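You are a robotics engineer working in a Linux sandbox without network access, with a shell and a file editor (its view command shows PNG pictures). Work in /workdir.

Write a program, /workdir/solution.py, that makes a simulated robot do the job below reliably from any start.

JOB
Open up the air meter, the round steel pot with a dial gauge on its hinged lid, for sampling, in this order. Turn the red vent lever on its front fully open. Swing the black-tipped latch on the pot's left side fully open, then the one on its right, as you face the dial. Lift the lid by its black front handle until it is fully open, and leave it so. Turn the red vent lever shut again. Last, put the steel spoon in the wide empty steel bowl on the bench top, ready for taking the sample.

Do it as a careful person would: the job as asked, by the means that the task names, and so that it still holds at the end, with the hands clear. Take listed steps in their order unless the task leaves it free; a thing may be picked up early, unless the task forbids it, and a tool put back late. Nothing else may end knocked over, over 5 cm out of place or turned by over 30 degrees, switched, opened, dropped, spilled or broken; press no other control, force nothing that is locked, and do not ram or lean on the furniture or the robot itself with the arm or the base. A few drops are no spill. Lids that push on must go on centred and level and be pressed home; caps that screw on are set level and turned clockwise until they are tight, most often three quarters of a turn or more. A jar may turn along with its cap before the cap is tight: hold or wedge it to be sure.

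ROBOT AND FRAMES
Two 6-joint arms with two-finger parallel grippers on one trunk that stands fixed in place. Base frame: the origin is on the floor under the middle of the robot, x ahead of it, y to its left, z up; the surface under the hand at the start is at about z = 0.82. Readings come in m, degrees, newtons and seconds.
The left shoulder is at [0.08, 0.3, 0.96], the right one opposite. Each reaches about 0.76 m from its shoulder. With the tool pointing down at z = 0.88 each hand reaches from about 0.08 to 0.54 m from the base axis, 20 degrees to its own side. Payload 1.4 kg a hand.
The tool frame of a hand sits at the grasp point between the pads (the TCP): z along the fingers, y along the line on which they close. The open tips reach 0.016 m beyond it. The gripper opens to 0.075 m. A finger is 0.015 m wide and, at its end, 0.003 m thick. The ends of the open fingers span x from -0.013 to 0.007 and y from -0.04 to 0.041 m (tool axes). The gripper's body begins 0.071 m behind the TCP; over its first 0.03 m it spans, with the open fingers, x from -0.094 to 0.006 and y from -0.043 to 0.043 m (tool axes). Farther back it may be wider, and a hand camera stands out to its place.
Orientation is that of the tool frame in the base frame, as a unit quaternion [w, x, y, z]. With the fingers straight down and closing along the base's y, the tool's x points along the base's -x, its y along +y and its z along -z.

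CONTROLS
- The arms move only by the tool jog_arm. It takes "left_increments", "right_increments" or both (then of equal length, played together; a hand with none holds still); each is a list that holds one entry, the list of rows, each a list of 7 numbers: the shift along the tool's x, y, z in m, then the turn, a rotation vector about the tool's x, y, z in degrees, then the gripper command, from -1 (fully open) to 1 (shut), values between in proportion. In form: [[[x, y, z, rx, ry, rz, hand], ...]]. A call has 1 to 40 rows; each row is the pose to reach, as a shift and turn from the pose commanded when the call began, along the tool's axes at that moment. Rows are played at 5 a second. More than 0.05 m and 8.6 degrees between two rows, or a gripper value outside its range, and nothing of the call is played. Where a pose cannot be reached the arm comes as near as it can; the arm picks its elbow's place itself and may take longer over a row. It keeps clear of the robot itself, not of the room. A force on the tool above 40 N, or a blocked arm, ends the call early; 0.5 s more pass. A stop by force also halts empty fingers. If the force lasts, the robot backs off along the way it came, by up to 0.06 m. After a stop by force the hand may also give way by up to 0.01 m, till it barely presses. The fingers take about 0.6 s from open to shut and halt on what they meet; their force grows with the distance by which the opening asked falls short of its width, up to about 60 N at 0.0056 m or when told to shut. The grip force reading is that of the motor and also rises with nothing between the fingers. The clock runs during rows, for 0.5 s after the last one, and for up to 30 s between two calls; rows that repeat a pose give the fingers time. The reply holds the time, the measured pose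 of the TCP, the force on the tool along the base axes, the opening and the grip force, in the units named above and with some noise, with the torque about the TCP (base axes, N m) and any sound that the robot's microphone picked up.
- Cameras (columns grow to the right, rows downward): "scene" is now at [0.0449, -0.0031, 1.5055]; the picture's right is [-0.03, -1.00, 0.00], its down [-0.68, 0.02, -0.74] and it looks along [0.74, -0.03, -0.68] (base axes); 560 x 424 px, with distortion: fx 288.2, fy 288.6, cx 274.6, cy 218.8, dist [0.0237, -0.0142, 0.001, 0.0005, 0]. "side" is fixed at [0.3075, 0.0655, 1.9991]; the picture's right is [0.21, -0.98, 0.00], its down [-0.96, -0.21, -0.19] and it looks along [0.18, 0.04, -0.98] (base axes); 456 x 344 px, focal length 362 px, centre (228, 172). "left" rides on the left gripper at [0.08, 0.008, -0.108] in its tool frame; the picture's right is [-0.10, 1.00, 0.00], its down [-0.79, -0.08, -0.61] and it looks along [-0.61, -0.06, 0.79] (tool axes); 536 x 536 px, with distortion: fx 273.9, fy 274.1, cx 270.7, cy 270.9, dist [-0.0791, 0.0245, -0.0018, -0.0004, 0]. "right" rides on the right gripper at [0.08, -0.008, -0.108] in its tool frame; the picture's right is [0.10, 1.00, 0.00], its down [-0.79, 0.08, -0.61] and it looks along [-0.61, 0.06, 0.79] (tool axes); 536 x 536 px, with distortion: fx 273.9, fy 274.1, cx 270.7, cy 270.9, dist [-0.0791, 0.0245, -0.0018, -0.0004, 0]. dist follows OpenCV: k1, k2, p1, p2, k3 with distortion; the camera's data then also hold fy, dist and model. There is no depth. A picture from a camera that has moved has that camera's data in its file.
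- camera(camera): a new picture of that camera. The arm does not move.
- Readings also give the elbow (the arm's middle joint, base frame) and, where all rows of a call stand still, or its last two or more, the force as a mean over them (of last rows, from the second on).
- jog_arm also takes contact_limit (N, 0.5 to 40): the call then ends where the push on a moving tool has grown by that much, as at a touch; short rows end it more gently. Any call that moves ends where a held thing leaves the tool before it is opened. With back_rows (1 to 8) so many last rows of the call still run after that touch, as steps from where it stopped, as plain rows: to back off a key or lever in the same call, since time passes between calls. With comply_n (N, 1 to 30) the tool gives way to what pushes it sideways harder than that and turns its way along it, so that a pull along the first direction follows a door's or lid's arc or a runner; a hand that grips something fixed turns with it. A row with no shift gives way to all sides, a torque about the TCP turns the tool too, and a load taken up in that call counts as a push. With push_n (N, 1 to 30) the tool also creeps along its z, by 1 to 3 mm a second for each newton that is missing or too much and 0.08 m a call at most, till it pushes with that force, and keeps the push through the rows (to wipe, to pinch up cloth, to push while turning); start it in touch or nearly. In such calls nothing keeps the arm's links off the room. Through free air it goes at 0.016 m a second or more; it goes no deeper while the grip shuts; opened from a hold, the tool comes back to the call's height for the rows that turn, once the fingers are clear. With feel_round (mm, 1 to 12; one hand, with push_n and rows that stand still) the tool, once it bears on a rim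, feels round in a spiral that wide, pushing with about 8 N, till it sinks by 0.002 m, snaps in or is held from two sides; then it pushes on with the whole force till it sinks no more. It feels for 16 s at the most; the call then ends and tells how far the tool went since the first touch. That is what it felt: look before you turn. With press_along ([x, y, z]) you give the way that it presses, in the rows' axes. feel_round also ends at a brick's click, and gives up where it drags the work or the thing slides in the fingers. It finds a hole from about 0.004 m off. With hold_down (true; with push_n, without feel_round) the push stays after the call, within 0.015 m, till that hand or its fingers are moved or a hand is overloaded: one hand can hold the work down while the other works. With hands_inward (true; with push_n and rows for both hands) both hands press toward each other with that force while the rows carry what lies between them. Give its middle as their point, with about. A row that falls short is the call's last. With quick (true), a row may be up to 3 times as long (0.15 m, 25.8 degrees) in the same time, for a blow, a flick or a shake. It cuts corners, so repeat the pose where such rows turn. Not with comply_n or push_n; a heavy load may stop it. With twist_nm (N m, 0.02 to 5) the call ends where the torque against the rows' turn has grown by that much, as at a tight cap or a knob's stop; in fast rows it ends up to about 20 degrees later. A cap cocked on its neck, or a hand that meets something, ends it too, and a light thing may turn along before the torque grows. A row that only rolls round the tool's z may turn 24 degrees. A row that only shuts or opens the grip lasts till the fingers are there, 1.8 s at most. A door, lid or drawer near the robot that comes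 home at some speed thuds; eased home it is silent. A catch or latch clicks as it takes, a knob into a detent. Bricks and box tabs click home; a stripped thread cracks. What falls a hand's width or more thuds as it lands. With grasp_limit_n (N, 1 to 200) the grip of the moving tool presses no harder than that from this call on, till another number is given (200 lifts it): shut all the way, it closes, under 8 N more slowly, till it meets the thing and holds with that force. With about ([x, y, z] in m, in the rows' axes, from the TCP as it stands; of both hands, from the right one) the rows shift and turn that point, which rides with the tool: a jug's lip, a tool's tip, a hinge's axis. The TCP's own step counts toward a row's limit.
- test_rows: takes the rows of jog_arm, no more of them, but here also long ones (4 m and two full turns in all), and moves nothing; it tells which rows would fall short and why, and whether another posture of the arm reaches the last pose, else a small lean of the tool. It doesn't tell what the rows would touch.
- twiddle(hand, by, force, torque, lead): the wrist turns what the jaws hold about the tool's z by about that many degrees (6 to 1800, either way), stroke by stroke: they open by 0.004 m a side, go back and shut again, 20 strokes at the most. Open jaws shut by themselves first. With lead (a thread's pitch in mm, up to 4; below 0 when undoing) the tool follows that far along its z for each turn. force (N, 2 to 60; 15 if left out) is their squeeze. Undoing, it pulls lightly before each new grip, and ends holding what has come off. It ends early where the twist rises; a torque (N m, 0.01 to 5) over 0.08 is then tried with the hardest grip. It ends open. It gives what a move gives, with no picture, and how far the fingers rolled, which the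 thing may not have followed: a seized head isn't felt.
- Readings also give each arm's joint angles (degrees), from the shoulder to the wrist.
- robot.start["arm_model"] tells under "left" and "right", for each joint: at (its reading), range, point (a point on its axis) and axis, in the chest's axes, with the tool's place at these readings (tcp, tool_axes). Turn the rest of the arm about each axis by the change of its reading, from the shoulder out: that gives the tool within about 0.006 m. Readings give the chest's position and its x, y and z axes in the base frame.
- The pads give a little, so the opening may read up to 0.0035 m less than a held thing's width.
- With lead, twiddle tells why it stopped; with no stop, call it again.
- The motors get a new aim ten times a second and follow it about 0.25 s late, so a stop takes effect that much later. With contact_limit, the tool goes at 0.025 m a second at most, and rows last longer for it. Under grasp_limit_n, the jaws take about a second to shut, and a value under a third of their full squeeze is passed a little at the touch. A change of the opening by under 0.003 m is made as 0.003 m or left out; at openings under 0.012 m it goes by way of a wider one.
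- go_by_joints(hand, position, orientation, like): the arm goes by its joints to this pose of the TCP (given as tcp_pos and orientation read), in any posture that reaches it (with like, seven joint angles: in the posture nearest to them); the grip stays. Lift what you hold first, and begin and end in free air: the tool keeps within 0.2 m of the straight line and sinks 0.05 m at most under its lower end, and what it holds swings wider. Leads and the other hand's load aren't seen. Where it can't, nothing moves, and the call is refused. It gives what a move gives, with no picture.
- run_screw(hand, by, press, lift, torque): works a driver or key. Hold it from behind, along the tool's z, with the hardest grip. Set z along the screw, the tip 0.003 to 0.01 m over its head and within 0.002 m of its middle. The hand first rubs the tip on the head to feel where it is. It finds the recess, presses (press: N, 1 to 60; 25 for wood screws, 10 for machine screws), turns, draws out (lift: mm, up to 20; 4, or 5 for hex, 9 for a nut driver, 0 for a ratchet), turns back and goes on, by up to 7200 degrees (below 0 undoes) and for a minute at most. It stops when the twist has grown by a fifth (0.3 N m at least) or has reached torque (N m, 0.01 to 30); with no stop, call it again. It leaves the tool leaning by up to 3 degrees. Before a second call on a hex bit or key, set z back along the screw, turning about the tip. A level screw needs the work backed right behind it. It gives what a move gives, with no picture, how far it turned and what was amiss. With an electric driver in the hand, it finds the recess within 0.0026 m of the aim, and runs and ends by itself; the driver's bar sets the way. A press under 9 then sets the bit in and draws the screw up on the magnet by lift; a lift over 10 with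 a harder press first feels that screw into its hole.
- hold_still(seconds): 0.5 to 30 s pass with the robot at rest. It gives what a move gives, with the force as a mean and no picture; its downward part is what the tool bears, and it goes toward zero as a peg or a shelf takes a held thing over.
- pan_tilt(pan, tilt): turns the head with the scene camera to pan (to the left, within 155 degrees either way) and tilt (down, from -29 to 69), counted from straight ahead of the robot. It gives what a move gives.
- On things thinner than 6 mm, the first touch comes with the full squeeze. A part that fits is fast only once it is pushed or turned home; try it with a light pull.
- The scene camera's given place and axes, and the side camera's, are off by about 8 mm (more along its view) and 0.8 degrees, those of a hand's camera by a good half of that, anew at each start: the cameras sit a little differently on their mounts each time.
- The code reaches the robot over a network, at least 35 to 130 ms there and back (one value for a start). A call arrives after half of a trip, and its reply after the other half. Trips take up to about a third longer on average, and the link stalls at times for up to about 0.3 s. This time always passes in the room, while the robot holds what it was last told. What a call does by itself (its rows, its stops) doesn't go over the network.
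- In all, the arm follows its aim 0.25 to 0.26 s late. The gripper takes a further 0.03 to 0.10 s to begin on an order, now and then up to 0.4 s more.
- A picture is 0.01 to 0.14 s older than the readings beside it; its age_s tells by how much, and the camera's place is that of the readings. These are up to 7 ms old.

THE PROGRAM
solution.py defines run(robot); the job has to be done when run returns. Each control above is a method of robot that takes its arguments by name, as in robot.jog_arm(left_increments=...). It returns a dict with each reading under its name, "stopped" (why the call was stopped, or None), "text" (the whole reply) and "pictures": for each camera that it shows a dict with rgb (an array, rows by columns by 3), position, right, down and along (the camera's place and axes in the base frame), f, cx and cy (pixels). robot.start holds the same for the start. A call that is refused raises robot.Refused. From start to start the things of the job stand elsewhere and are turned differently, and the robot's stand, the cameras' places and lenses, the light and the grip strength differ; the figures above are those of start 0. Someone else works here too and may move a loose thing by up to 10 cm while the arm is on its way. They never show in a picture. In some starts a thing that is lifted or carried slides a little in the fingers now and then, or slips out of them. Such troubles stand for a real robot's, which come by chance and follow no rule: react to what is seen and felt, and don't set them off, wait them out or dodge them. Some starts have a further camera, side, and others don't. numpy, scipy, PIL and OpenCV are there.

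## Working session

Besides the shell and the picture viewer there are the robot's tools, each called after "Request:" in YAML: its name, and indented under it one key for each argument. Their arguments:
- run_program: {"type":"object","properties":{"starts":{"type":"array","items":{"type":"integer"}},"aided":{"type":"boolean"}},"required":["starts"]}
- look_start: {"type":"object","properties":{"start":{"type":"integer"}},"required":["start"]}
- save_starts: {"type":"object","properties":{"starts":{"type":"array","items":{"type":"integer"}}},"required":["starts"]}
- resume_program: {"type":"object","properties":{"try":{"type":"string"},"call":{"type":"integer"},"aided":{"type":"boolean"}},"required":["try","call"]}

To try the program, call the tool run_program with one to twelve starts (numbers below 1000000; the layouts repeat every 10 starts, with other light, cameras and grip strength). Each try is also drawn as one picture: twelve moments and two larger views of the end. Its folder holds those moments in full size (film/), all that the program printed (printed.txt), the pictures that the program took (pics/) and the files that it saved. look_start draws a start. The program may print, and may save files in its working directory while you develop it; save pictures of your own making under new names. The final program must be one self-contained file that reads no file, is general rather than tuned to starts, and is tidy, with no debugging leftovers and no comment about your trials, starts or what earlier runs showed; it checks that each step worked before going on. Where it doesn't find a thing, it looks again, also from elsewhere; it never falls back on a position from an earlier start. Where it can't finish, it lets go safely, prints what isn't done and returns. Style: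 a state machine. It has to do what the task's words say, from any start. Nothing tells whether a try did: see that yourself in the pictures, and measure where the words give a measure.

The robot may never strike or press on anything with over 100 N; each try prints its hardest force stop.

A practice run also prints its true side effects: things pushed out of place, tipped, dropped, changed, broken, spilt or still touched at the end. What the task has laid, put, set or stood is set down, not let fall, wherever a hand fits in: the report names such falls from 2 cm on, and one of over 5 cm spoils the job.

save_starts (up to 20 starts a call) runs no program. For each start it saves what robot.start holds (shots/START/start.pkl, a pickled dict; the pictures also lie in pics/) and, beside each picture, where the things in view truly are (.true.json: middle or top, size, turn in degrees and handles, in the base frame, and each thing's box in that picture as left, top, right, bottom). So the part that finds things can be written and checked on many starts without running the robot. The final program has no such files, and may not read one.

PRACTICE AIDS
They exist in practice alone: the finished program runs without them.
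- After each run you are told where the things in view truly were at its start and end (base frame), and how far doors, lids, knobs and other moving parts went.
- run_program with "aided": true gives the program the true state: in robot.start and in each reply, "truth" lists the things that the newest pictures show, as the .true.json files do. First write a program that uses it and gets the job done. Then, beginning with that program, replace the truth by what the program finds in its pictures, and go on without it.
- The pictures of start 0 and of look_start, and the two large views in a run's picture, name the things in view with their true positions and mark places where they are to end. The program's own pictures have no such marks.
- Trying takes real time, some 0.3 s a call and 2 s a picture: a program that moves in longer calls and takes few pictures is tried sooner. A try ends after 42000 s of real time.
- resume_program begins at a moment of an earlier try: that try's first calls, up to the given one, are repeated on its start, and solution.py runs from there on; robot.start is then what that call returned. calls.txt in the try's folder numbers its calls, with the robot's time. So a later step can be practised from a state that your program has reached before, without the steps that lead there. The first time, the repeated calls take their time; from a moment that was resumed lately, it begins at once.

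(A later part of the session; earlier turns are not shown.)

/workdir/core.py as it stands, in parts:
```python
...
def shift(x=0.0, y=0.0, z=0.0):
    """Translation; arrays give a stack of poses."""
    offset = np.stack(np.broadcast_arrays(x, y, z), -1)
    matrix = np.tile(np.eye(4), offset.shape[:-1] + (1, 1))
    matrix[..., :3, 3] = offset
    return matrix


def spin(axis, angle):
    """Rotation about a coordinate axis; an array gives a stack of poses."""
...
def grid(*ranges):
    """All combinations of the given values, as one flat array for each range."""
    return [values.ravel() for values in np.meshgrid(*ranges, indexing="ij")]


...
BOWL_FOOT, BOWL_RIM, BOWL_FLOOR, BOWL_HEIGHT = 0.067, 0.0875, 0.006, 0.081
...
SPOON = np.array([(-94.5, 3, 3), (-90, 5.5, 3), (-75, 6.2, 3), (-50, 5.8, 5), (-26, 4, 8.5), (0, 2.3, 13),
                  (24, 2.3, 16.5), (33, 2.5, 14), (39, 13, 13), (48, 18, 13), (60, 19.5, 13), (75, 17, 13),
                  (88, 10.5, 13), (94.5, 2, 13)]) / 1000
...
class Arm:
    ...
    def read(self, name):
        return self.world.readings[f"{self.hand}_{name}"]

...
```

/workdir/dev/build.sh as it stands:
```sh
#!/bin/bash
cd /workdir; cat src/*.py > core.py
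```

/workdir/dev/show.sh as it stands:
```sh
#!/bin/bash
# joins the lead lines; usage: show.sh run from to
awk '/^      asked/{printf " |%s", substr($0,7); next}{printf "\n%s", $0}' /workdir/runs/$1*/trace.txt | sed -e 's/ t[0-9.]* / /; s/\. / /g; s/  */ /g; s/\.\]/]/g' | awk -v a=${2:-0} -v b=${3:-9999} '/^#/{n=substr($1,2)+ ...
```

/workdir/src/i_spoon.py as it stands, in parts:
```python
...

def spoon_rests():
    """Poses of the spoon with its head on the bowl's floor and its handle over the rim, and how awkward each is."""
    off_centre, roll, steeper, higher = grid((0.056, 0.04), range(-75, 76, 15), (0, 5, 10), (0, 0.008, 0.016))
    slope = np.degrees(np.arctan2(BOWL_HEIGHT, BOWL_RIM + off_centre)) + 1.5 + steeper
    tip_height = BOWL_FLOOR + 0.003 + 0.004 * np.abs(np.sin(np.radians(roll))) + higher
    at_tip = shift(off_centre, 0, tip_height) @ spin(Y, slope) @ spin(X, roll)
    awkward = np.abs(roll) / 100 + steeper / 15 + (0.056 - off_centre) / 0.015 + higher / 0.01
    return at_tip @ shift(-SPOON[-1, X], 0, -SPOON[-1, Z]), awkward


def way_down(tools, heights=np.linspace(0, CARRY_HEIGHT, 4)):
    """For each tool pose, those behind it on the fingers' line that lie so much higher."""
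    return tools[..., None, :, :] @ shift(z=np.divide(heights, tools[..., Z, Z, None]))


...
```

View /workdir/runs/011_start2/film.png

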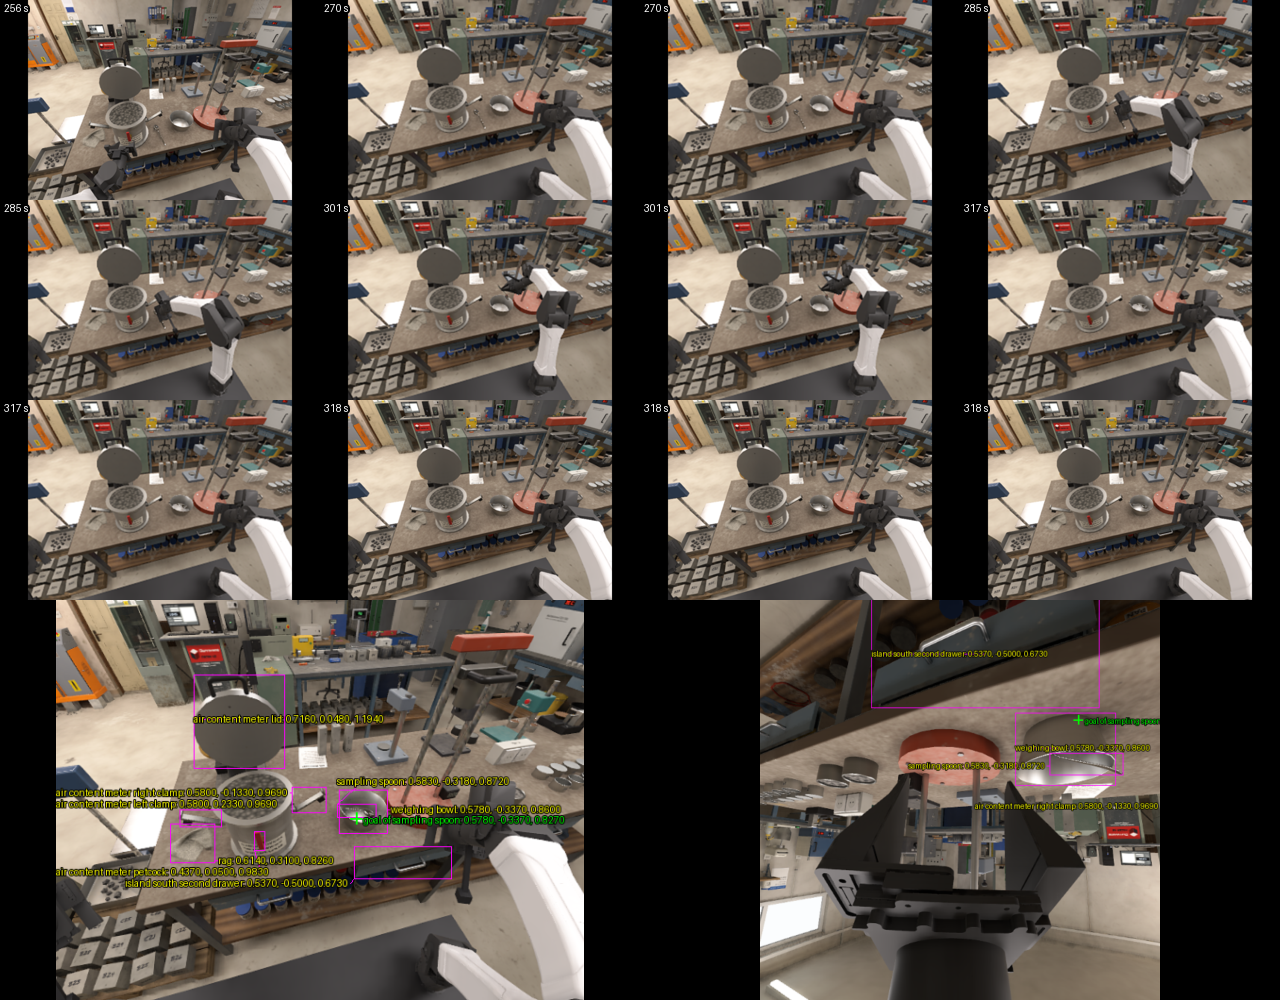

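```bash
cd /workdir && cat src/e_vision.py src/f_loose.py
```

```text
# ---------------------------------------------------------------- fitting outlines to pictures
# A "sight" is the pose of a model in a camera's frame (x right, y down, z along the view).

Fit = namedtuple("Fit", "sight score information")
MODEL_ERROR = 0.0006


class View:
    """A picture with its lens, its colour gradients, and a mask of what the robot itself hides."""

    def __init__(self, picture):
        self.rgb = np.asarray(picture["rgb"], np.float32)
        self.size = np.array(self.rgb.shape[1::-1])
        axes = np.c_[picture["right"], picture["down"], picture["along"]]
        self.pose = pose(picture["position"], Rotation.from_matrix(axes).as_matrix())
        self.focal = np.array([picture["f"], picture.get("fy", picture["f"])])
        self.centre = np.array([picture["cx"], picture["cy"]]) - 0.5
        self.distortion = np.array(picture.get("dist", np.zeros(5)), float)
        self.hidden = np.zeros(self.rgb.shape[:2], np.uint8)
        red, green, blue = cv2.split(np.sqrt(cv2.GaussianBlur(self.rgb, (0, 0), 0.8) + 8))
        light = (red + green + blue) / 3
        self.greenness = green - np.maximum(red, blue)
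        rising_outward = {ANY: light, DARK: light, BRIGHT: -light, RED: green - red, GREEN: red - green}
        self.gradients = [np.dstack([cv2.Scharr(channel, -1, 1, 0), cv2.Scharr(channel, -1, 0, 1)]) / 32
                          for channel in rising_outward.values()]
        smooth = np.array([cv2.GaussianBlur(gradient, (0, 0), 1.8) for gradient in self.gradients])
        self.directions = smooth / (norm(smooth, axis=-1, keepdims=True) + np.float32(0.08))

    def project(self, points):
        x, y = np.moveaxis(np.clip(points[..., :2] / np.maximum(points[..., 2:], 1e-3), -4, 4), -1, 0)
        k1, k2, p1, p2, k3 = self.distortion
        r2 = np.minimum(x * x + y * y, 2.5)
        scale = 1 + r2 * (k1 + r2 * (k2 + r2 * k3))
        return np.stack([x * scale + 2 * p1 * x * y + p2 * (r2 + 2 * x * x),
                         y * scale + 2 * p2 * x * y + p1 * (r2 + 2 * y * y)], -1) * self.focal + self.centre

    def rays(self, pixels):
        ideal = (np.reshape(pixels, (-1, 1, 2)) - self.centre) / self.focal
        ideal = cv2.undistortPoints(ideal, np.eye(3), self.distortion)[:, 0]
        return unit(np.c_[ideal, np.ones(len(ideal))])

    def lookup(self, image, pixels):
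        column, row = np.moveaxis(np.clip(np.rint(pixels).astype(int), 0, self.size - 1), -1, 0)
        return image[row, column]

    def shows(self, pixels):
        return ((pixels > 3) & (pixels < self.size - 4)).all(-1) & (self.lookup(self.hidden, pixels) == 0)

    def hide_hull(self, points):
        hull = cv2.convexHull(np.rint(self.project(points)).astype(np.int32))
        cv2.fillConvexPoly(self.hidden, hull, 1)
        cv2.polylines(self.hidden, [hull], True, 1, 7)

    def hide_spheres(self, centres, radii):
        ball = unit([step for step in itertools.product((-1, 0, 1), repeat=3) if any(step)])
        for centre, radius in zip(centres, radii):
            if centre[Z] > radius + 0.02:
                self.hide_hull(centre + radius * ball)

    def hide_solids(self, sight, solids):
        for solid in solids:
            corners = apply(sight, solid.corners())
            if (corners[:, Z] > 0.02).any():
                self.hide_hull(corners[corners[:, Z] > 0.02])

    def trace(self, sight, rows):
        """Pixels and outward normals of an outline's samples."""
        pixels, ahead, outside = (self.project(apply(sight, rows[:, POINT] + 1e-4 * step))
                                  for step in (0, rows[:, TANGENT], rows[:, OUTWARD]))
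        normals = unit(ahead - pixels)[..., ::-1] * (1, -1)
        return pixels, normals * np.where(((outside - pixels) * normals).sum(-1, keepdims=True) < 0, -1, 1)

    def agreement(self, sight, rows):
        """How well the picture's edges run along an outline, for one sight or for each of a stack."""
        pixels, normals = self.trace(sight, rows)
        match = np.zeros(pixels.shape[:-1])
        for shade in np.unique(rows[:, SHADE]).astype(int):
            these = rows[:, SHADE] == shade
            along = (self.lookup(self.directions[shade], pixels[..., these, :]) * normals[..., these, :]).sum(-1)
            match[..., these] = along * (along if shade == ANY else np.abs(along))
        return (match * self.shows(pixels)) @ rows[:, WEIGHT]

    def grain(self, blur):
        """For each pixel, which way edges and thin lines run there, as a complex number of twice their angle."""
        slopes = np.array([self.gradients[ANY], 2 * self.gradients[RED]]) @ np.complex64([1, 1j])
        power = (np.abs(slopes) ** 2).sum(0)
        field = (slopes ** 2).sum(0) / (power + 4 * np.percentile(power, 30))
        return cv2.GaussianBlur(field.real, (0, 0), blur) + 1j * cv2.GaussianBlur(field.imag, (0, 0), blur)

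    def alignment(self, grain, sight, rows):
        """How well the grain follows an outline (up to 1), for one sight or for each of a stack."""
        pixels, normals = self.trace(sight, rows)
        shown = self.shows(pixels)
        match = (self.lookup(grain, pixels) * (normals @ (1, -1j)) ** 2).real
        return (match * shown).sum(-1) / np.sqrt(len(rows) * np.maximum(shown.sum(-1), 1))

    def nearest_edges(self, rows, pixels, normals, reach):
        """For each sample, the offset in pixels along its normal to an edge, and that edge's strength."""
        steps = np.arange(-reach, reach + 0.1, 0.25)
        probes = (pixels[:, None] + steps[:, None] * normals[:, None]).astype(np.float32)
        gradient = np.zeros_like(probes)
        for shade in np.unique(rows[:, SHADE]).astype(int):
            these = rows[:, SHADE] == shade
            gradient[these] = cv2.remap(self.gradients[shade], probes[these], None, cv2.INTER_LINEAR)
        rise = (gradient * normals[:, None]).sum(-1)
        rise = np.where(rows[:, SHADE, None] == ANY, np.abs(rise), np.maximum(rise, 0))
        rise *= (rise / (norm(gradient, axis=-1) + 1e-6)) ** 4
        inner = rise[:, 1:-1]
        peaks = inner * ((inner >= rise[:, 2:]) & (inner > rise[:, :-2]))
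        best = (peaks / (peaks + 0.4) * np.exp(-0.5 * (steps[1:-1] / reach) ** 2)).argmax(1)
        height = peaks[np.arange(len(best)), best]
        window = rise ** 2 * (np.abs(steps - steps[best + 1, None]) < 1.6)
        return window @ steps / (window.sum(1) + 1e-9), height ** 2 / (height ** 2 + 0.15 ** 2)

    def support(self, sight, rows, tolerance=1.0):
        """The share of an outline, as far as it is shown, that has an edge within the tolerance (pixels)."""
        rows = rows[self.shows(self.trace(sight, rows)[0])]
        offsets, strength = self.nearest_edges(rows, *self.trace(sight, rows), 2 + tolerance)
        return rows[:, WEIGHT] @ (strength * np.exp(-0.5 * (offsets / tolerance) ** 2)) / (rows[:, WEIGHT].sum() + 5)


def eye_of(sight):
    return inv(sight)[:3, 3]


def on_plane(view, sight, pixels, height):
    """Where the rays of these pixels meet a level plane of the model; nan where they don't."""
    eye, rays = eye_of(sight), view.rays(pixels) @ sight[:3, :3]
    along = (height - eye[Z]) / rays[:, Z]
    return eye + np.where(along > 0, along, np.nan)[:, None] * rays


def rough_fit(view, solids, sight, reach):
    """The sight that suits best among those whose picture lies up to reach pixels from the guess."""
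    rows = visible_outline(solids, eye_of(sight))
    half = reach // 2
    span = 2 * half + 1
    field = (view.directions * (view.hidden == 0)[..., None])[:, ::2, ::2]
    field = np.pad(np.moveaxis(field, -1, 1), ((0, 0), (0, 0), (span, span), (span, span)))
    best = (0.0, sight, None, None)
    for roll, depth in itertools.product((-6, -3, 0, 3, 6), (-0.02, -0.01, 0, 0.01, 0.02)):
        trial = shift(z=depth) @ spin(Z, roll) @ sight
        pixels, normals = view.trace(trial, rows)
        near = ((pixels > -reach) & (pixels < view.size + reach - 2)).all(1)
        votes = np.zeros((span, span), np.float32)
        corners = np.rint(pixels[near] / 2).astype(int) + half + 1
        for (x, y), normal, row in zip(corners, normals[near].astype(np.float32), rows[near].tolist()):
            patch = field[int(row[SHADE]), :, y:y + span, x:x + span]
            along = patch[0] * normal[0] + patch[1] * normal[1]
            votes += row[WEIGHT] * along * (along if row[SHADE] == ANY else np.abs(along))
        if votes.max() > best[0]:
            offset = 2 * (np.array(np.unravel_index(votes.argmax(), votes.shape))[::-1] - half)
            best = (votes.max(), trial, pixels[view.shows(pixels + offset)], offset)
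    _, trial, pixels, offset = best
    if pixels is None or len(pixels) < 20:
        return sight
    return pose(axes=Rotation.align_vectors(view.rays(pixels + offset), view.rays(pixels))[0].as_matrix()) @ trial


def fine_fit(view, solids, sight, guess, spread, reaches):
    """Draw the outline onto the nearest edges; spread is how far (m, degrees) the guess may be off."""
    prior = np.diag(np.repeat(spread, 3) ** -2.0)
    nudges = np.array([from_twist(twist) for twist in 1e-5 * np.eye(6)])
    for reach in reaches:
        rows = visible_outline(solids, eye_of(sight))
        rows = rows[view.shows(view.trace(sight, rows)[0])]
        if len(rows) < 25:
            return Fit(sight, 0.0, prior)
        pixels, normals = view.trace(sight, rows)
        offsets, strength = view.nearest_edges(rows, pixels, normals, reach)
        slopes = ((view.project(apply(nudges @ sight, rows[:, POINT])) - pixels) * normals).sum(-1) / 1e-5
        blur = np.hypot(1, MODEL_ERROR * view.focal[0] / apply(sight, rows[:, POINT])[:, Z])
        pull, step = prior @ to_twist(sight @ inv(guess)), np.zeros(6)
        for _ in range(6):
            misses = offsets - step @ slopes
            weights = rows[:, WEIGHT] * strength / (1 + (4 * misses / blur / reach) ** 2) ** 2 / (4 * blur ** 2)
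            information = (slopes * weights) @ slopes.T + prior
            step = np.linalg.solve(information, slopes @ (weights * offsets) - pull)
        sight = from_twist(step) @ sight
    return Fit(sight, np.average(strength * np.exp(-0.2 * (misses / blur) ** 2), weights=rows[:, WEIGHT]), information)


def best_fit(fits):
    return max(fits, key=lambda fit: fit.score, default=Fit(None, 0.0, None))


# ---------------------------------------------------------------- seeing the hand and the meter

# The open left gripper as its camera sees it: corners (mm, tool frame) and samples up to the next one.
FINGER_OUTLINE = np.array([
    (-36.3, 62.4, -68.2, 8), (3.4, 61.3, -69.0, 8), (4.4, 60.4, -48.8, 12), (4.7, 44.3, -11.3, 8),
    (4.5, 39.6, 15.7, 2), (4.4, 36.9, 15.4, 8), (-9.4, 36.3, 9.5, 10), (-52.2, 39.6, -33.6, 0),
    (4.8, 25.5, -63.1, 10), (4.7, 2.5, -63.1, 0), (-2.4, 2.4, -69.7, 8), (-2.4, -17.5, -69.7, 0),
    (-66.1, -42.2, -43.4, 14), (-7.6, -37.0, 13.6, 3), (4.4, -37.7, 15.5, 2), (4.4, -40.4, 16.0, 8),
    (4.4, -45.2, -11.1, 12), (4.5, -62.9, -53.0, 4), (4.5, -62.9, -61.2, 8), (-37.3, -62.3, -61.6, 0)])
GOOD_FIT = 0.5


def fit_fingers(view, hand, guess):
    """How the hand's camera truly sits on its mount, from the open fingers in its picture."""
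    corners, counts = FINGER_OUTLINE[:, :3] / 1000, FINGER_OUTLINE[:, 3].astype(int)
    strokes = list(zip(corners, corners[1:], counts))
    if hand == "right":
        strokes = [(end * (1, -1, 1), start * (1, -1, 1), count) for start, end, count in strokes]
    solids = [Drawing(strokes, DARK)]
    across = np.arange(-0.0105, 0.011, 0.0015)
    trials = shift(*grid(across, across, np.arange(-0.03, 0.031, 0.002))) @ guess
    ranked = np.argsort(-view.agreement(trials, visible_outline(solids, eye_of(guess))))
    return best_fit(fine_fit(view, solids, trials[k], guess, (0.01, 0.45), (8, 6, 4, 3, 3)) for k in ranked[:5])


def hide_gripper(view, mount, gap):
    finger = np.array([(0.006, 0, 0.016), (0.006, 0.003, 0.016), (-0.009, 0, 0.015), (0.006, 0.025, -0.05),
                       (0.006, 0.025, -0.07), (-0.095, 0.025, -0.07), (-0.095, 0, -0.05), (0.006, 0, -0.07)])
    for side in (-1, 1):
        view.hide_hull(apply(mount, (finger + (0, gap / 2, 0)) * (1, side, 1)))
    view.hide_hull(apply(mount, np.transpose(grid((-0.095, 0.005), (-0.043, 0.043), (-0.15, -0.063)))))


def search_meter(view, angles):
    """Find the meter anywhere in a picture of the head camera, beginning with its green button."""
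    spots = cv2.GaussianBlur(view.greenness, (0, 0), 1.5) - cv2.GaussianBlur(view.greenness, (0, 0), 6)
    rows, columns = np.nonzero((spots == cv2.dilate(spots, np.ones((15, 15)))) & (spots > 0.15))
    peaks = np.c_[columns, rows][np.argsort(-spots[rows, columns])]
    buttons = on_plane(view, inv(view.pose), peaks, BENCH_HEIGHT + BUTTON[Z]) if len(peaks) else np.zeros((0, 3))
    solids, guesses = meter_solids(angles), []
    for button in buttons[norm(buttons[:, :2], axis=1) < 1.2][:4]:
        bearing = np.degrees(np.arctan2(button[Y], button[X]))
        guesses += list(inv(view.pose) @ pose(button) @ spin(Z, bearing + np.arange(-70, 71, 5)) @ pose(-BUTTON))
    guesses.sort(key=lambda sight: -view.agreement(sight, visible_outline(solids, eye_of(sight))))
    return best_fit(fine_fit(view, solids, sight, sight, (0.03, 2.0), (6, 4, 3, 3)) for sight in guesses[:3])


def read_angle(view, sight, angles, part):
    """The angle at which a picture shows a hinged part, or None if it does not show it well."""
    others = meter_solids({name: angle for name, angle in angles.items() if name != part})
    eye = eye_of(sight)

    def outline_at(angle):
        rows = visible_outline(body_solids(part, angle) + grip_solids(part, angle), eye, others)
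        return rows[view.shows(view.trace(sight, rows)[0])]

    def support(angle):
        return view.support(sight, outline_at(angle))

    def evidence(angle):
        rows = outline_at(angle)
        return view.agreement(sight, rows) - 0.15 * rows[:, WEIGHT].sum()

    likely = sorted(range(-4, HINGES[part].travel + 5, 2), key=evidence)[-3:]
    angle = max(np.unique(np.add.outer(likely, np.arange(-3, 3.1, 0.5))), key=support)
    return float(angle) if support(angle) > 0.33 else None


def refind_meter(view, angles, part, guess, spread):
    """Fit the meter near where it is expected, along with one part's angle. Gives the fit and that angle."""
    def fit_at(angle, start):
        solids = meter_solids({**angles, part: angle})
        return fine_fit(view, solids, start, guess, spread, (10, 8, 6, 5, 4, 4)), angle

    expected = angles[part]
    starts = (guess, rough_fit(view, meter_solids(angles), guess, 64))
    sight = best_fit(fit_at(expected, start)[0] for start in starts).sight
    seen = read_angle(view, sight, angles, part)
    trials = np.append(expected + np.outer((-1, 1), (0, 1.5, 3, 5, 8, 12)), expected if seen is None else seen)
    return max((fit_at(angle, sight) for angle in np.unique(np.clip(trials, 0, HINGES[part].travel))),
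               key=lambda found: found[0].score - 0.005 * min(abs(found[1] - expected), 5))


# ---------------------------------------------------------------- seeing the bowl and the spoon

Finding = namedtuple("Finding", "place score")
BOWL_SEEN, SPOON_SEEN = 0.42, 0.4
CELL = 0.002
BENCH_CELLS = np.stack(np.meshgrid(np.arange(BENCH_FRONT - 0.04, 0.26, CELL), np.arange(-0.8, 0.38, CELL),
                                   0.0, indexing="ij"), -1)[:, :, 0]


def best_finding(findings):
    return max(findings, key=lambda finding: finding.score, default=Finding(None, 0.0))


def peaks(scores, places, count, apart):
    """Indices of the highest scores whose places lie apart from each other."""
    scores = scores.copy()
    for _ in range(count):
        if len(scores) and scores.max() > 0:
            yield scores.argmax()
            scores[norm(places - places[scores.argmax()], axis=-1) < apart] = 0


def slide_fit(view, sight, solid, place, turns):
    """Shift and turn a thing on the bench, in ever finer steps, until its outline suits the picture best."""
    eye = eye_of(sight @ place)
    rows = np.vstack(list(solid.outline(eye)))
    for scale in (1, 0.4):
        grain = view.grain(max(0.002 * scale * view.focal[0] / norm(eye), 0.5))
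        steps = scale * np.linspace(-0.008, 0.008, 11)
        x, y, yaw = grid(steps, steps, scale * np.asarray(turns))
        trials = place @ shift(x, y) @ spin(Z, yaw)
        scores = view.alignment(grain, sight @ trials, rows)
        place = trials[scores.argmax()]
    return Finding(place, scores.max())


def search_bowl(view, sight, solids):
    """The place, clear of these solids, whose outline is most like the bowl's."""
    centres = BENCH_CELLS[::3, ::3].reshape(-1, 3)
    centres = centres[(centres[:, X] > BENCH_FRONT) & (distance(solids, centres) > BOWL_FOOT - 0.025)]
    centres = centres[apply(sight, centres)[:, Z] > 0.05]
    bowl = bowl_solid((0, 0, 0))
    rim = bowl.outline(np.array([0.001, 0, 1]))[-1]
    grain = view.grain(max(0.002 * view.focal[0] / eye_of(sight)[Z], 0.8))
    votes = view.alignment(grain, sight @ shift(*centres.T), rim)
    return best_finding(slide_fit(view, sight, bowl, pose(centres[k]), [0]) for k in peaks(votes, centres, 6, 0.012))


def spoon_kernels(yaw):
    """Filters that weigh each side of the handle, and of the head, against the bench beside it."""
    steps = np.arange(-60, 61) * CELL
    x, y, _ = apply(spin(Z, -yaw), np.transpose(grid(steps, steps, 0.0))).T.reshape(3, len(steps), -1)
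    beside = np.maximum(np.abs(y) - np.interp(x, SPOON[:, X], SPOON[:, Y]), 0)
    outside = np.hypot(beside, np.maximum(np.abs(x) - SPOON[-1, X], 0))
    for is_head, side in itertools.product((False, True), (-1, 1)):
        piece = (x > SPOON_NECK) == is_head
        within = piece & (outside < 0.001) & (side * y > (0.007 if is_head else -1))
        band = piece & (outside > 0.009) & (outside < 0.022) & (side * y > 0)
        yield within / within.sum() - band / band.sum()


def bench_marks(view, sight):
    """For each cell of the bench, how much (0 to 1) its detail and hue set it off from the bare top."""
    cells = apply(sight, BENCH_CELLS + (0, 0, 0.009))
    pixels = view.project(cells).astype(np.float32)
    known = view.shows(pixels) & (cells[..., Z] > 0.03) & (BENCH_CELLS[..., X] > BENCH_FRONT + 0.004)
    known &= norm(cells, axis=-1) < 3.2 * eye_of(sight)[Z]
    if known.sum() < 1000:
        return np.zeros(known.shape, np.float32)

    def blurred(image, width):
        weights = np.float32(np.broadcast_to(known[..., None], image.shape))
        return cv2.GaussianBlur(image * weights, (0, 0), width) / (cv2.GaussianBlur(weights, (0, 0), width) + 1e-9)

    top = np.log(cv2.remap(view.rgb, pixels, None, cv2.INTER_LINEAR) + 10)
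    detail = blurred((blurred(top, 0.7) - blurred(top, 2)) ** 2, 0.8).mean(-1)
    colour = blurred(top, 1.5)
    hue = colour - colour.mean(-1, keepdims=True)
    off_hue = norm(hue - np.median(hue[known], axis=0), axis=-1)
    oddness = detail / (15 * np.median(detail[known]) + 1e-9) + (off_hue / (3.5 * np.median(off_hue[known]) + 1e-6)) ** 4
    return np.float32(np.where(known, oddness / (oddness + 1), 0.25))


def search_spoon(view, sight, solids):
    """The place, clear of these solids, where something of the spoon's shape stands out from the bench."""
    view.hide_solids(sight, solids)
    marks = bench_marks(view, sight)
    yaws, cells = np.arange(0, 360, 5), BENCH_CELLS.reshape(-1, 3)
    likeness = np.array([np.prod([np.maximum(cv2.filter2D(marks, -1, kernel), 0) for kernel in spoon_kernels(yaw)],
                                 axis=0).ravel() ** 0.25 for yaw in yaws])
    findings = []
    for k in peaks(likeness.max(0), cells, 4, 0.015):
        place = pose(cells[k]) @ spin(Z, yaws[likeness[:, k].argmax()])
        place, alignment = slide_fit(view, sight, spoon_drawing(), place, np.linspace(-5, 5, 9))
        print(f"      asked s {likeness[:, k].max():.2f} {alignment:.2f}")  # DEBUG
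        findings.append(Finding(place, (likeness[:, k].max() + alignment) / 2))
    return best_finding(findings)
```

```bash
cd /workdir && dev/show.sh 011 | cut -c1-200; echo; cat dev/t_grip.py; cat dev/d9.py; cat dev/wrap.py; cat dev/res.sh; cat dev/sol_dev.py
```

```text
 == lay_spoon after 179
#180 glide r p[-151 -218 108] e[-2 -3 -9] r[-0 2 0] F[-0 -2 -4] gap9.4/30 T spoon=[0.47, -0.164, 0.917]/7.0/2 
#181 travel r p[-8 -369 222] e[-1 -1 -1] r[-1 0 0] F[-7 2 -3] gap9.2/29 T spoon=[0.577, -0.337, 1.004]/-90.0/63 
#182 view T spoon=[0.577, -0.337, 1.004]/-90.0/63 
 search_bowl 0.57 [ -3 -386] 0 (0.3s)
#183 glide r p[-7 -374 144] e[-2 -1 2] r[-1 0 -0] F[1 1 1] gap9.2/30 T spoon=[0.576, -0.339, 0.926]/-90.0/63 
#184 settle r p[-6 -373 142] e[-3 -0 2] r[-1 0 0] F[2 -0 1] gap9.2/30 T spoon=[0.577, -0.339, 0.924]/-90.0/63 
#185 glide r p[-4 -373 124] e[-1 -0 3] r[-1 -0 0] F[3 -2 2] gap9.2/30 T spoon=[0.579, -0.34, 0.906]/-89.0/63 
#186 view T spoon=[0.579, -0.34, 0.905]/-90.0/63 
 search_bowl 0.60 [ -1 -386] 0 (0.3s)
#187 open_to r p[-5 -373 123] e[-2 -1 3] r[-1 -0 -0] F[-0 -0 2] gap20.2/0 T spoon=[0.583, -0.318, 0.872]/-94.0/31 
#188 glide r p[-25 -392 150] e[-0 1 -11] r[0 1 -0] F[0 1 -3] gap20.2/0 T spoon=[0.583, -0.318, 0.872]/-94.0/31 
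#189 glide r p[-8 -369 223] e[-3 -1 1] r[-0 -1 0] F[-10 2 -4] gap20.2/0 T spoon=[0.583, -0.318, 0.872]/-94.0/31 
#190 open_to r p[-7 -369 222] e[-2 -1 0] r[0 -0 -0] F[-1 0 -1] gap75.0/0 T spoon=[0.583, -0.318, 0.872]/-94.0/31 
#191 view T spoon=[0.583, -0.318, 0.872]/-94.0/31 
#192 travel r p[-298 -467 197] e[1 3 0] r[1 -0 0] F[1 -0 3] gap75.0/0 T spoon=[0.583, -0.318, 0.872]/-94.0/31 
#193 face T spoon=[0.583, -0.318, 0.872]/-94.0/31 
#194 scene_view T spoon=[0.583, -0.318, 0.872]/-94.0/31 
 refind_meter 0.80 lid 80.0->80.0 [ 4.2 -5.4 13.5] [0.5 0.8 0.4] (1.9s)

from fake import *
def setup(s):
    r=Fake(s); job=Job(r); T=truth_of(s); B=T['bench']; w=job.world; w.calibration.state[:4]=(*B[:3,3],to_twist(B)[5]); B=inv(B)
    for a in job.arms: a.fold_up(); a.mount=a.mount._replace(score=1)
    w.angles=dict(zip(HINGES,(0,60,60,80)))
    for a in job.arms: job.park(a)
    sp=T['sampling spoon']; w.spoon=B@shift(*sp['centre'][:2],.82)@spin(Z,sp['yaw']); w.bowl=apply(B,[*T['weighing bowl']['centre'][:2],.82]); return job
def gname(g):
    z=-g[:3,2]; p=g[:3,3]+z*(0.008-g[2,3])/z[2]
    return 's%.0f lean%.0f tilt%.0f f%d'%(p[0]*1000,np.degrees(np.arctan2(-z[1],z[2])),np.degrees(np.arcsin(z[0])),g[0,0]>0)
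def tell(job,turns=0):
    w=job.world; t=time.time()
    try: m,arm,g,pl=plan_spoon(job.arms,turns<4)
    except Setback as e: return 'NONE'
    o=f"{m:.1f} {arm.hand[0]} {gname(g)} take {taking_merit(arm,w.spoon,g[None])[0]:.1f} {arm.postures(w.spoon@g).round()} {time.time()-t:.0f}s"
    if pl is None:
        tool,m=best_release(arm,g); R=tool@inv(g); return o+f" | {m:.1f} slope {np.degrees(np.arcsin(-R[2,0])):.0f} roll {np.degrees(np.arctan2(R[2,1],R[2,2])):.0f} h {R[2,3]*1000:.0f} {arm.postures(tool).round()}"
    o+=f" TURN {to_twist(inv(w.spoon)@pl)[5]:.0f} to {pl[:2,3]} {arm.postures(pl@g).round()}\n     "; w.spoon=pl; return o+tell(job,turns+1)
if __name__=='__main__':
    for s in map(int,sys.argv[1:]): print(s,tell(setup(s)))
from t_grip import *
def rests():
    off_centre, roll, steeper, higher = grid((0.058, 0.045), range(-75, 76, 15), (0, 5, 10,15,20,25,30), (0, 0.01))
    slope = np.degrees(np.arctan2(BOWL_HEIGHT, BOWL_RIM + off_centre)) + 1.5 + steeper
    tip_height = BOWL_FLOOR + 0.003 + 0.004 * np.abs(np.sin(np.radians(roll))) + higher
    at_tip = shift(off_centre, 0, tip_height) @ spin(Y, slope) @ spin(X, roll)
    awkward = np.abs(roll) / 100 + steeper / 15 + (0.058 - off_centre) / 0.02 + higher / 0.008
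    return at_tip @ shift(-SPOON[-1, X], 0, -SPOON[-1, Z]), awkward
core.spoon_rests=rests
for s in (3,4):
    job=setup(s); arm=job.arms[0]; w=job.world
    grips, awkward = spoon_grips(); tk=taking_merit(arm,w.spoon,grips); u=tk>0; grips=grips[u]; awkward=awkward[u]; tk=tk[u]
    R=[best_release(arm, grip) for grip in grips]; laying=np.array([r[1] for r in R])-awkward+tk
    for k in np.argsort(-laying)[:8]:
        T=R[k][0]@inv(grips[k]); q=arm.postures(R[k][0]); sol=w.solids_and_bowl()
        print(s,gname(grips[k]),'%.1f tk %.1f aw %.1f'%(laying[k],tk[k],awkward[k]),f"slope {np.degrees(np.arcsin(-T[2,0])):.0f} roll {np.degrees(np.arctan2(T[2,1],T[2,2])):.0f} h {apply(T,[0,0,.009])[2]*1000:.0f} tip {apply(T,[.0945,0,.013])[2]*1000:.0f}",q.round(),'a%.0f f%.0f'%(arm.clearance(q,sol+[BENCH])*1000,room_around(finger_spheres(.02),R[k][0],sol)*1000))
"""dev wrapper: logs every call and key perception results"""
import sys, pickle, time, traceback
sys.path.insert(0,'/workdir')
import numpy as np, core
np.set_printoptions(precision=3,suppress=True,linewidth=220)
import builtins
_out=None
def print(*a):
    global _out
    _out=_out or open('trace.txt','w'); builtins.print(*a,file=_out,flush=True)
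    if a and not str(a[0]).startswith((' ','#')): builtins.print(*a)
core.print=print
class Spy:
    def __init__(s,r): s._r=r; s.start=r.start; s.Refused=r.Refused; s.log=[]; s.world=None
    def __getattr__(s,name):
        def call(**kw):
            try: d=getattr(s._r,name)(**kw)
            except s.Refused as e:
                s.log.append((name,kw,str(e))); print(f'#{len(s.log)} {name} REFUSED {e}'); raise
            s.log.append((name,kw,d)); st=[f.name for f in traceback.extract_stack() if f.filename.endswith('core.py')]
            st=[f for f in st if f not in('run','play','pass_postures','work','sweep','follow')][-1:]
            o=f'#{len(s.log)} {"/".join(st)}'
            h=kw.get('hand') or next((k[:-11] for k in kw if k.endswith('_increments')),None)
            if h and s.world:
                a=s.world.arms[h]; old=s.world.readings; s.world.readings=d; R=a.reading(); T=a.tool(); s.world.readings=old
                C=a.command@core.from_twist(np.array(kw[h+'_increments'][0][-1][:6])) if name=='jog_arm' else a.command
                B=s.world.calibration.bench()[:3,:3].T
                f=lambda v:'['+' '.join('%.0f'%x for x in v)+']'
                o+=f" {h[0]} t{d['time']} p{f(T[:3,3]*1000)} e{f(B@(R-C)[:3,3]*1000)} r{f(B@core.to_twist(R@np.linalg.inv(C))[3:])} F{f(B@d[h+'_wrist_force'])} gap{d[h+'_finger_gap']*1000:.1f}/{d[h+'_grip_force']:.0f}"
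            if d.get('truth'): o+=' T '+' '.join(f"{t['now']}" if 'now' in t else f"{t['name'][-5:]}={t['centre']}/{t['yaw']}/{t['tilt']}" for t in d['truth'] if t['name'].split('meter ')[-1] in WATCH)
            if d.get('stopped'): o+=' STOP '+d['stopped']
            ex={k:v for k,v in d.items() if not k.startswith(('left_','right_','chest','head','stop','text','time','truth','pictures','taken','left joints','right joints'))}
            print(o,ex or '')
            return d
        return call
WATCH=['petcock','left clamp','right clamp','lid']
from_=lambda T:None if T is None else f'{(T[:2,3]*1000).round()} {core.to_twist(T)[5]:.0f}'
def trace(owner,name,fmt):
    f=getattr(owner,name,None)
    if f is None: return
    def g(*a,**k):
        t=time.process_time(); r=f(*a,**k); o=fmt(r,*a)
        if o: print(f'   {name} {o} ({time.process_time()-t:.1f}s)')
        return r
    setattr(owner,name,g)
tw=lambda T:f'{(core.to_twist(T)[:3]*1000).round(1)} {core.to_twist(T)[3:].round(1)}'
trace(core,'refind_meter',lambda r,v,a,p,g,*_:f'{r[0].score:.2f} {p} {a[p]}->{r[1]} {tw(r[0].sight@np.linalg.inv(g))}')
trace(core,'search_meter',lambda r,*a:f'{r.score:.2f}')
trace(core,'fit_fingers',lambda r,v,h,g:f'{r.score:.2f} {tw(r.sight@np.linalg.inv(g))}')
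trace(core,'choose_way',lambda r,w,p,hd,g,arms:len(arms)==1 and f'{p} {r.arm.hand} {r.number} {r.arm.postures(r.tool(w.angles[p])).round()} {r.arm.postures(r.tool(g)).round()}')
trace(core.Calibration,'update',lambda r,c,h,rd,m,f:f'{c.state[:4].round(4)} {c.errors(h).round(1)} left {tw(np.linalg.inv(m)@f.sight@c.tool(h,rd))}')
trace(core,'search_bowl',lambda r,*a:f'{r.score:.2f} {from_(r.place)}')
trace(core,'search_spoon',lambda r,*a:f'{r.score:.2f} {from_(r.place)}')
def gname(g):
    z=-g[:3,2]; p=g[:3,3]+z*(0.008-g[2,3])/z[2]
    return 's%.0f lean%.0f tilt%.0f f%d'%(p[0]*1000,np.degrees(np.arctan2(-z[1],z[2])),np.degrees(np.arcsin(z[0])),g[0,0]>0)
trace(core,'plan_spoon',lambda r,*a:f'{r.merit:.1f} {r.arm.hand} {gname(r.grip)} {from_(r.place)}')
STATES=[n for n in vars(core.Job) if n.startswith(('find_','open_v','open_le','open_r','open_lid','shut_','take_spoon','turn_spoon','lay_','check_m'))]
class P(pickle.Pickler):
    def persistent_id(s,o): return 'robot' if isinstance(o,Spy) else None
def snapping(name):
    f=getattr(core.Job,name)
    def g(job):
        n=len(job.robot.log); print(f' == {name} after {n}')
        if 'spoon' in name: WATCH[:]=['sampling spoon']
        with open(f'snap_{name}_{n}.pkl','wb') as o: P(o).dump(job)
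        return f(job)
    g.__name__=name; setattr(core.Job,name,g)
for n in STATES: snapping(n)
def load_snap(path,robot):
    u=pickle.Unpickler(open(path,'rb')); u.persistent_load=lambda i:robot; old=u.load()
    job=core.Job(robot)
    for a,b in [(old,job),(old.world,job.world)]+list(zip(old.arms,job.arms)):
        for k,v in vars(b).items():
            if k not in vars(a): setattr(a,k,v)
    return old
def run(robot,body=None,snap=None,state=None):
    spy=Spy(robot)
    try:
        if snap:
            import os; spy.start,log=pickle.load(open(os.path.dirname(snap)+'/log.pkl','rb')); n=int(snap[:-4].split('_')[-1]); spy.log=log[:n]
            job=load_snap(snap,spy); state=state or os.path.basename(snap)[5:].rsplit('_',1)[0]
        else: job=core.Job(spy)
        spy.world=job.world
        if state: job.find_meter=getattr(job,state)
        body(job) if body else job.run()
    finally:
        pickle.dump((spy.start,spy.log),open('log.pkl','wb'))
#!/bin/bash
# usage: res.sh runs/NNN_startS/snap_x_N.pkl  -> writes a solution.py that resumes from that snapshot
cat > /workdir/solution.py <<F
import sys
sys.path.insert(0,'/workdir/dev')
import wrap
$2
def run(robot): wrap.run(robot,snap='/workdir/$1')
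F
import sys
sys.path.insert(0,'/workdir/dev')
from wrap import run
```

```bash
cd /workdir/dev && cat fake.py && time python d9.py
```

```text
"""kinematic stand-in robot for checking plans offline (no pictures)"""
from util import *
import core
class Fake:
    class Refused(Exception): pass
    def __init__(s,n):
        s.start=pickle.load(open(f'/workdir/shots/{n}/start.pkl','rb')); s.d={k:v for k,v in s.start.items() if k not in('pictures','arm_model')}; s.T={h:read_pose(s.d,h) for h in ARM_BASES}; s.width=0.016; s.rows=0
    def put(s,h,T):
        s.T[h]=T; s.d=dict(s.d); s.d[h+'_tcp_pos']=T[:3,3].tolist(); s.d[h+'_orientation']=np.roll(Rotation.from_matrix(T[:3,:3]).as_quat(),1).tolist(); return s.d
    def jog_arm(s,**kw):
        h=next(k[:-11] for k in kw if k.endswith('_increments')); rows=kw[h+'_increments'][0]; s.rows+=len(rows)
        d=s.put(h,s.T[h]@from_twist(np.array(rows[-1][:6]))); d[h+'_finger_gap']=max((1-rows[-1][6])*.0375,s.width); return d
    def go_by_joints(s,**kw): return s.d
    def pan_tilt(s,**kw): return s.d
if __name__=='__main__':
  from explore import STANDS
  STANDS.update({'-45':shift(.516,-.657,.82)@spin(Z,-45),'-.1':shift(.58,-.1,.82),'.3':shift(.6,.3,.82),'0':shift(.55,0,.82)})
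  for name,B in STANDS.items():
    r=Fake(3 if name=='45' else 0); job=Job(r); job.world.calibration.state[:4]=(*B[:3,3],to_twist(B)[5])
    for a in job.arms: a.fold_up(); a.mount=a.mount._replace(score=1)
    Arm.look_at=lambda s,p:setattr(s,'calibrated',True) or True; core.print=lambda *a:None
    for part,hd,goal in [('vent lever',LEVER,90),('left latch',SHUT_LATCH,28),('left latch',LOOSE_LATCH,60),('right latch',SHUT_LATCH,28),('right latch',LOOSE_LATCH,60),('lid',LID,80),('vent lever',LEVER,0)]:
        t=time.time(); n=r.rows
        try:
            r.width=np.mean(hd.widths); w=choose_way(job.world,part,hd,goal,job.arms); a0=job.world.angles[part]; job.work(part,hd,goal,(-9,99)); job.world.angles[part]=22 if goal==28 else goal
            q=w.arm.postures(w.tools([a0,goal]))
            print(name,part[:3],w.arm.hand[0],w.number,r.rows-n,'%.1fs'%(time.time()-t),end=' | ' if goal else '\n')
        except Setback as e: print(name,part,'FAIL',e); job.world.angles[part]=goal
3 s-15 lean-25 tilt45 f1 -inf tk 2.3 aw 0.6 slope 31 roll -75 h 60 tip 13 [  10.  101.   31. -137.  -62.  -22.] a-59 f-10
3 s-15 lean-12 tilt45 f1 -inf tk 2.0 aw 0.4 slope 31 roll -75 h 60 tip 13 [-10.  93.  41. -63.  12.  70.] a-30 f-8
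3 s6 lean-40 tilt45 f1 -inf tk 1.8 aw 1.2 slope 31 roll -75 h 60 tip 13 [   9.  104.   31. -134.  -52.   -6.] a-46 f-6
3 s9 lean-25 tilt36 f1 -inf tk 1.9 aw 0.7 slope 31 roll -75 h 60 tip 13 [  10.  102.   31. -120.  -64.   -7.] a-61 f-10
3 s7 lean-25 tilt45 f1 -inf tk 2.5 aw 0.8 slope 31 roll -75 h 60 tip 13 [  11.  101.   31. -139.  -62.  -25.] a-64 f-9
3 s9 lean-12 tilt36 f1 -inf tk 2.4 aw 0.5 slope 31 roll -75 h 60 tip 13 [  7.  92.  45. -72. -52.  43.] a-40 f-9
3 s8 lean-12 tilt45 f1 -inf tk 2.6 aw 0.6 slope 31 roll -75 h 60 tip 13 [  12.   98.   31. -151.  -69.  -48.] a-47 f-10
3 s10 lean0 tilt36 f1 -inf tk 2.0 aw 0.4 slope 31 roll 0 h 64 tip 19 [  5.  77.  31. 132. -36. 161.] a12 f28
4 s-14 lean25 tilt27 f1 2.3 tk 2.8 aw 0.4 slope 56 roll -15 h 86 tip 10 [ -0.  67.  53. -23.   6.  -6.] a7 f22
4 s-14 lean12 tilt27 f1 1.6 tk 2.0 aw 0.2 slope 56 roll -15 h 86 tip 10 [  0.  67.  52. -22.   3.   1.] a8 f25
4 s12 lean25 tilt14 f1 1.3 tk 2.5 aw 0.5 slope 61 roll -15 h 90 tip 10 [ -0.  64.  56. -15.   5.  -6.] a9 f7
4 s-14 lean40 tilt27 f1 1.1 tk 2.6 aw 1.3 slope 56 roll -30 h 87 tip 11 [ -0.  67.  54. -24.   6.  -6.] a9 f23
4 s-32 lean25 tilt36 f1 0.3 tk 2.7 aw 1.2 slope 56 roll -15 h 96 tip 20 [ -0.  69.  54. -34.   7.  -5.] a8 f37
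4 s-32 lean12 tilt36 f1 -inf tk 2.7 aw 0.4 slope 31 roll -75 h 60 tip 13 [  2.  78.  46. -33. -31.  51.] a-18 f-5
4 s-31 lean0 tilt45 f1 -inf tk 2.4 aw 0.4 slope 31 roll -75 h 60 tip 13 [  2.  89.  37. -50. -32.  51.] a-17 f-7
4 s-49 lean0 tilt45 f1 -inf tk 1.7 aw 0.6 slope 31 roll -75 h 60 tip 13 [  12.   91.   31. -168.  -73.  -79.] a9 f-13
real	0m1.375s
user	0m1.333s
sys	0m0.162s
```

```bash
cd /workdir && python - <<'E'
import re
p='src/i_spoon.py'; s=open(p).read()
a=s.index('def spoon_rests():'); b=s.index('def way_down')
s=s[:a]+'''def spoon_rests():
    """Poses of the spoon with one end on the bowl's floor and the other over the rim, and how awkward each is."""
    end, off_centre, roll, steeper, higher = grid((-1, 0), (0.056, 0.04), range(-75, 76, 15), range(0, 31, 6), (0, 0.012))
    slope = np.degrees(np.arctan2(BOWL_HEIGHT, BOWL_RIM + off_centre)) + np.where(end, 1.5, 3) + steeper
    height = BOWL_FLOOR + 0.003 + 0.004 * np.abs(np.sin(np.radians(roll))) + higher
    at_end = shift(off_centre, 0, height) @ spin(Y, slope) @ spin(X, roll) @ spin(Z, np.where(end, 0, 180))
    awkward = np.abs(roll) / 100 + steeper / 25 + (0.056 - off_centre) / 0.02 + higher / 0.01 + np.where(end, 0, 2.5)
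    return at_end @ shift(-SPOON[end, X], 0, -SPOON[end, Z]), awkward


'''+s[b:]
open(p,'w').write(s)
E
dev/build.sh; cd dev; time python t_grip.py 3 4 13 14 2
```

```text
3 4.1 l s9 lean-12 tilt36 f1 take 2.4 [ 13.  59.  54.  38.  25. -17.] 26s TURN -45 to [-0.085 -0.222] [13. 45. 80. 17. -1. 21.]
     4.5 l s-14 lean-12 tilt27 f1 take 3.0 [11. 60. 50. 41.  3. 19.] 1s | 1.7 slope 49 roll -0 h 72 [ -2.  61.  61. -19.  -2.   8.]
4 2.8 l s-14 lean25 tilt27 f1 take 2.8 [ 16.  56.  61.  27.  -2. -43.] 1s | 0.4 slope 55 roll -15 h 80 [ -0.  68.  51. -21.   6.  -7.]
13 4.1 l s9 lean-12 tilt36 f1 take 2.4 [ 13.  59.  54.  38.  25. -17.] 26s TURN -45 to [-0.085 -0.222] [13. 45. 80. 17. -1. 21.]
     4.5 l s-14 lean-12 tilt27 f1 take 3.0 [11. 60. 50. 41.  3. 19.] 1s | 1.7 slope 49 roll -0 h 72 [ -2.  61.  61. -19.  -2.   8.]
14 2.8 l s-14 lean25 tilt27 f1 take 2.8 [ 16.  56.  61.  27.  -2. -43.] 1s | 0.4 slope 55 roll -15 h 80 [ -0.  68.  51. -21.   6.  -7.]
2 5.5 r s-38 lean0 tilt-27 f0 take 3.0 [ 20.  30. 102.  22.  -4.   8.] 1s | 2.7 slope 31 roll -30 h 50 [ -4.  32.  89.  34.  -5. -95.]
real	0m57.338s
user	0m56.349s
sys	0m0.278s
```

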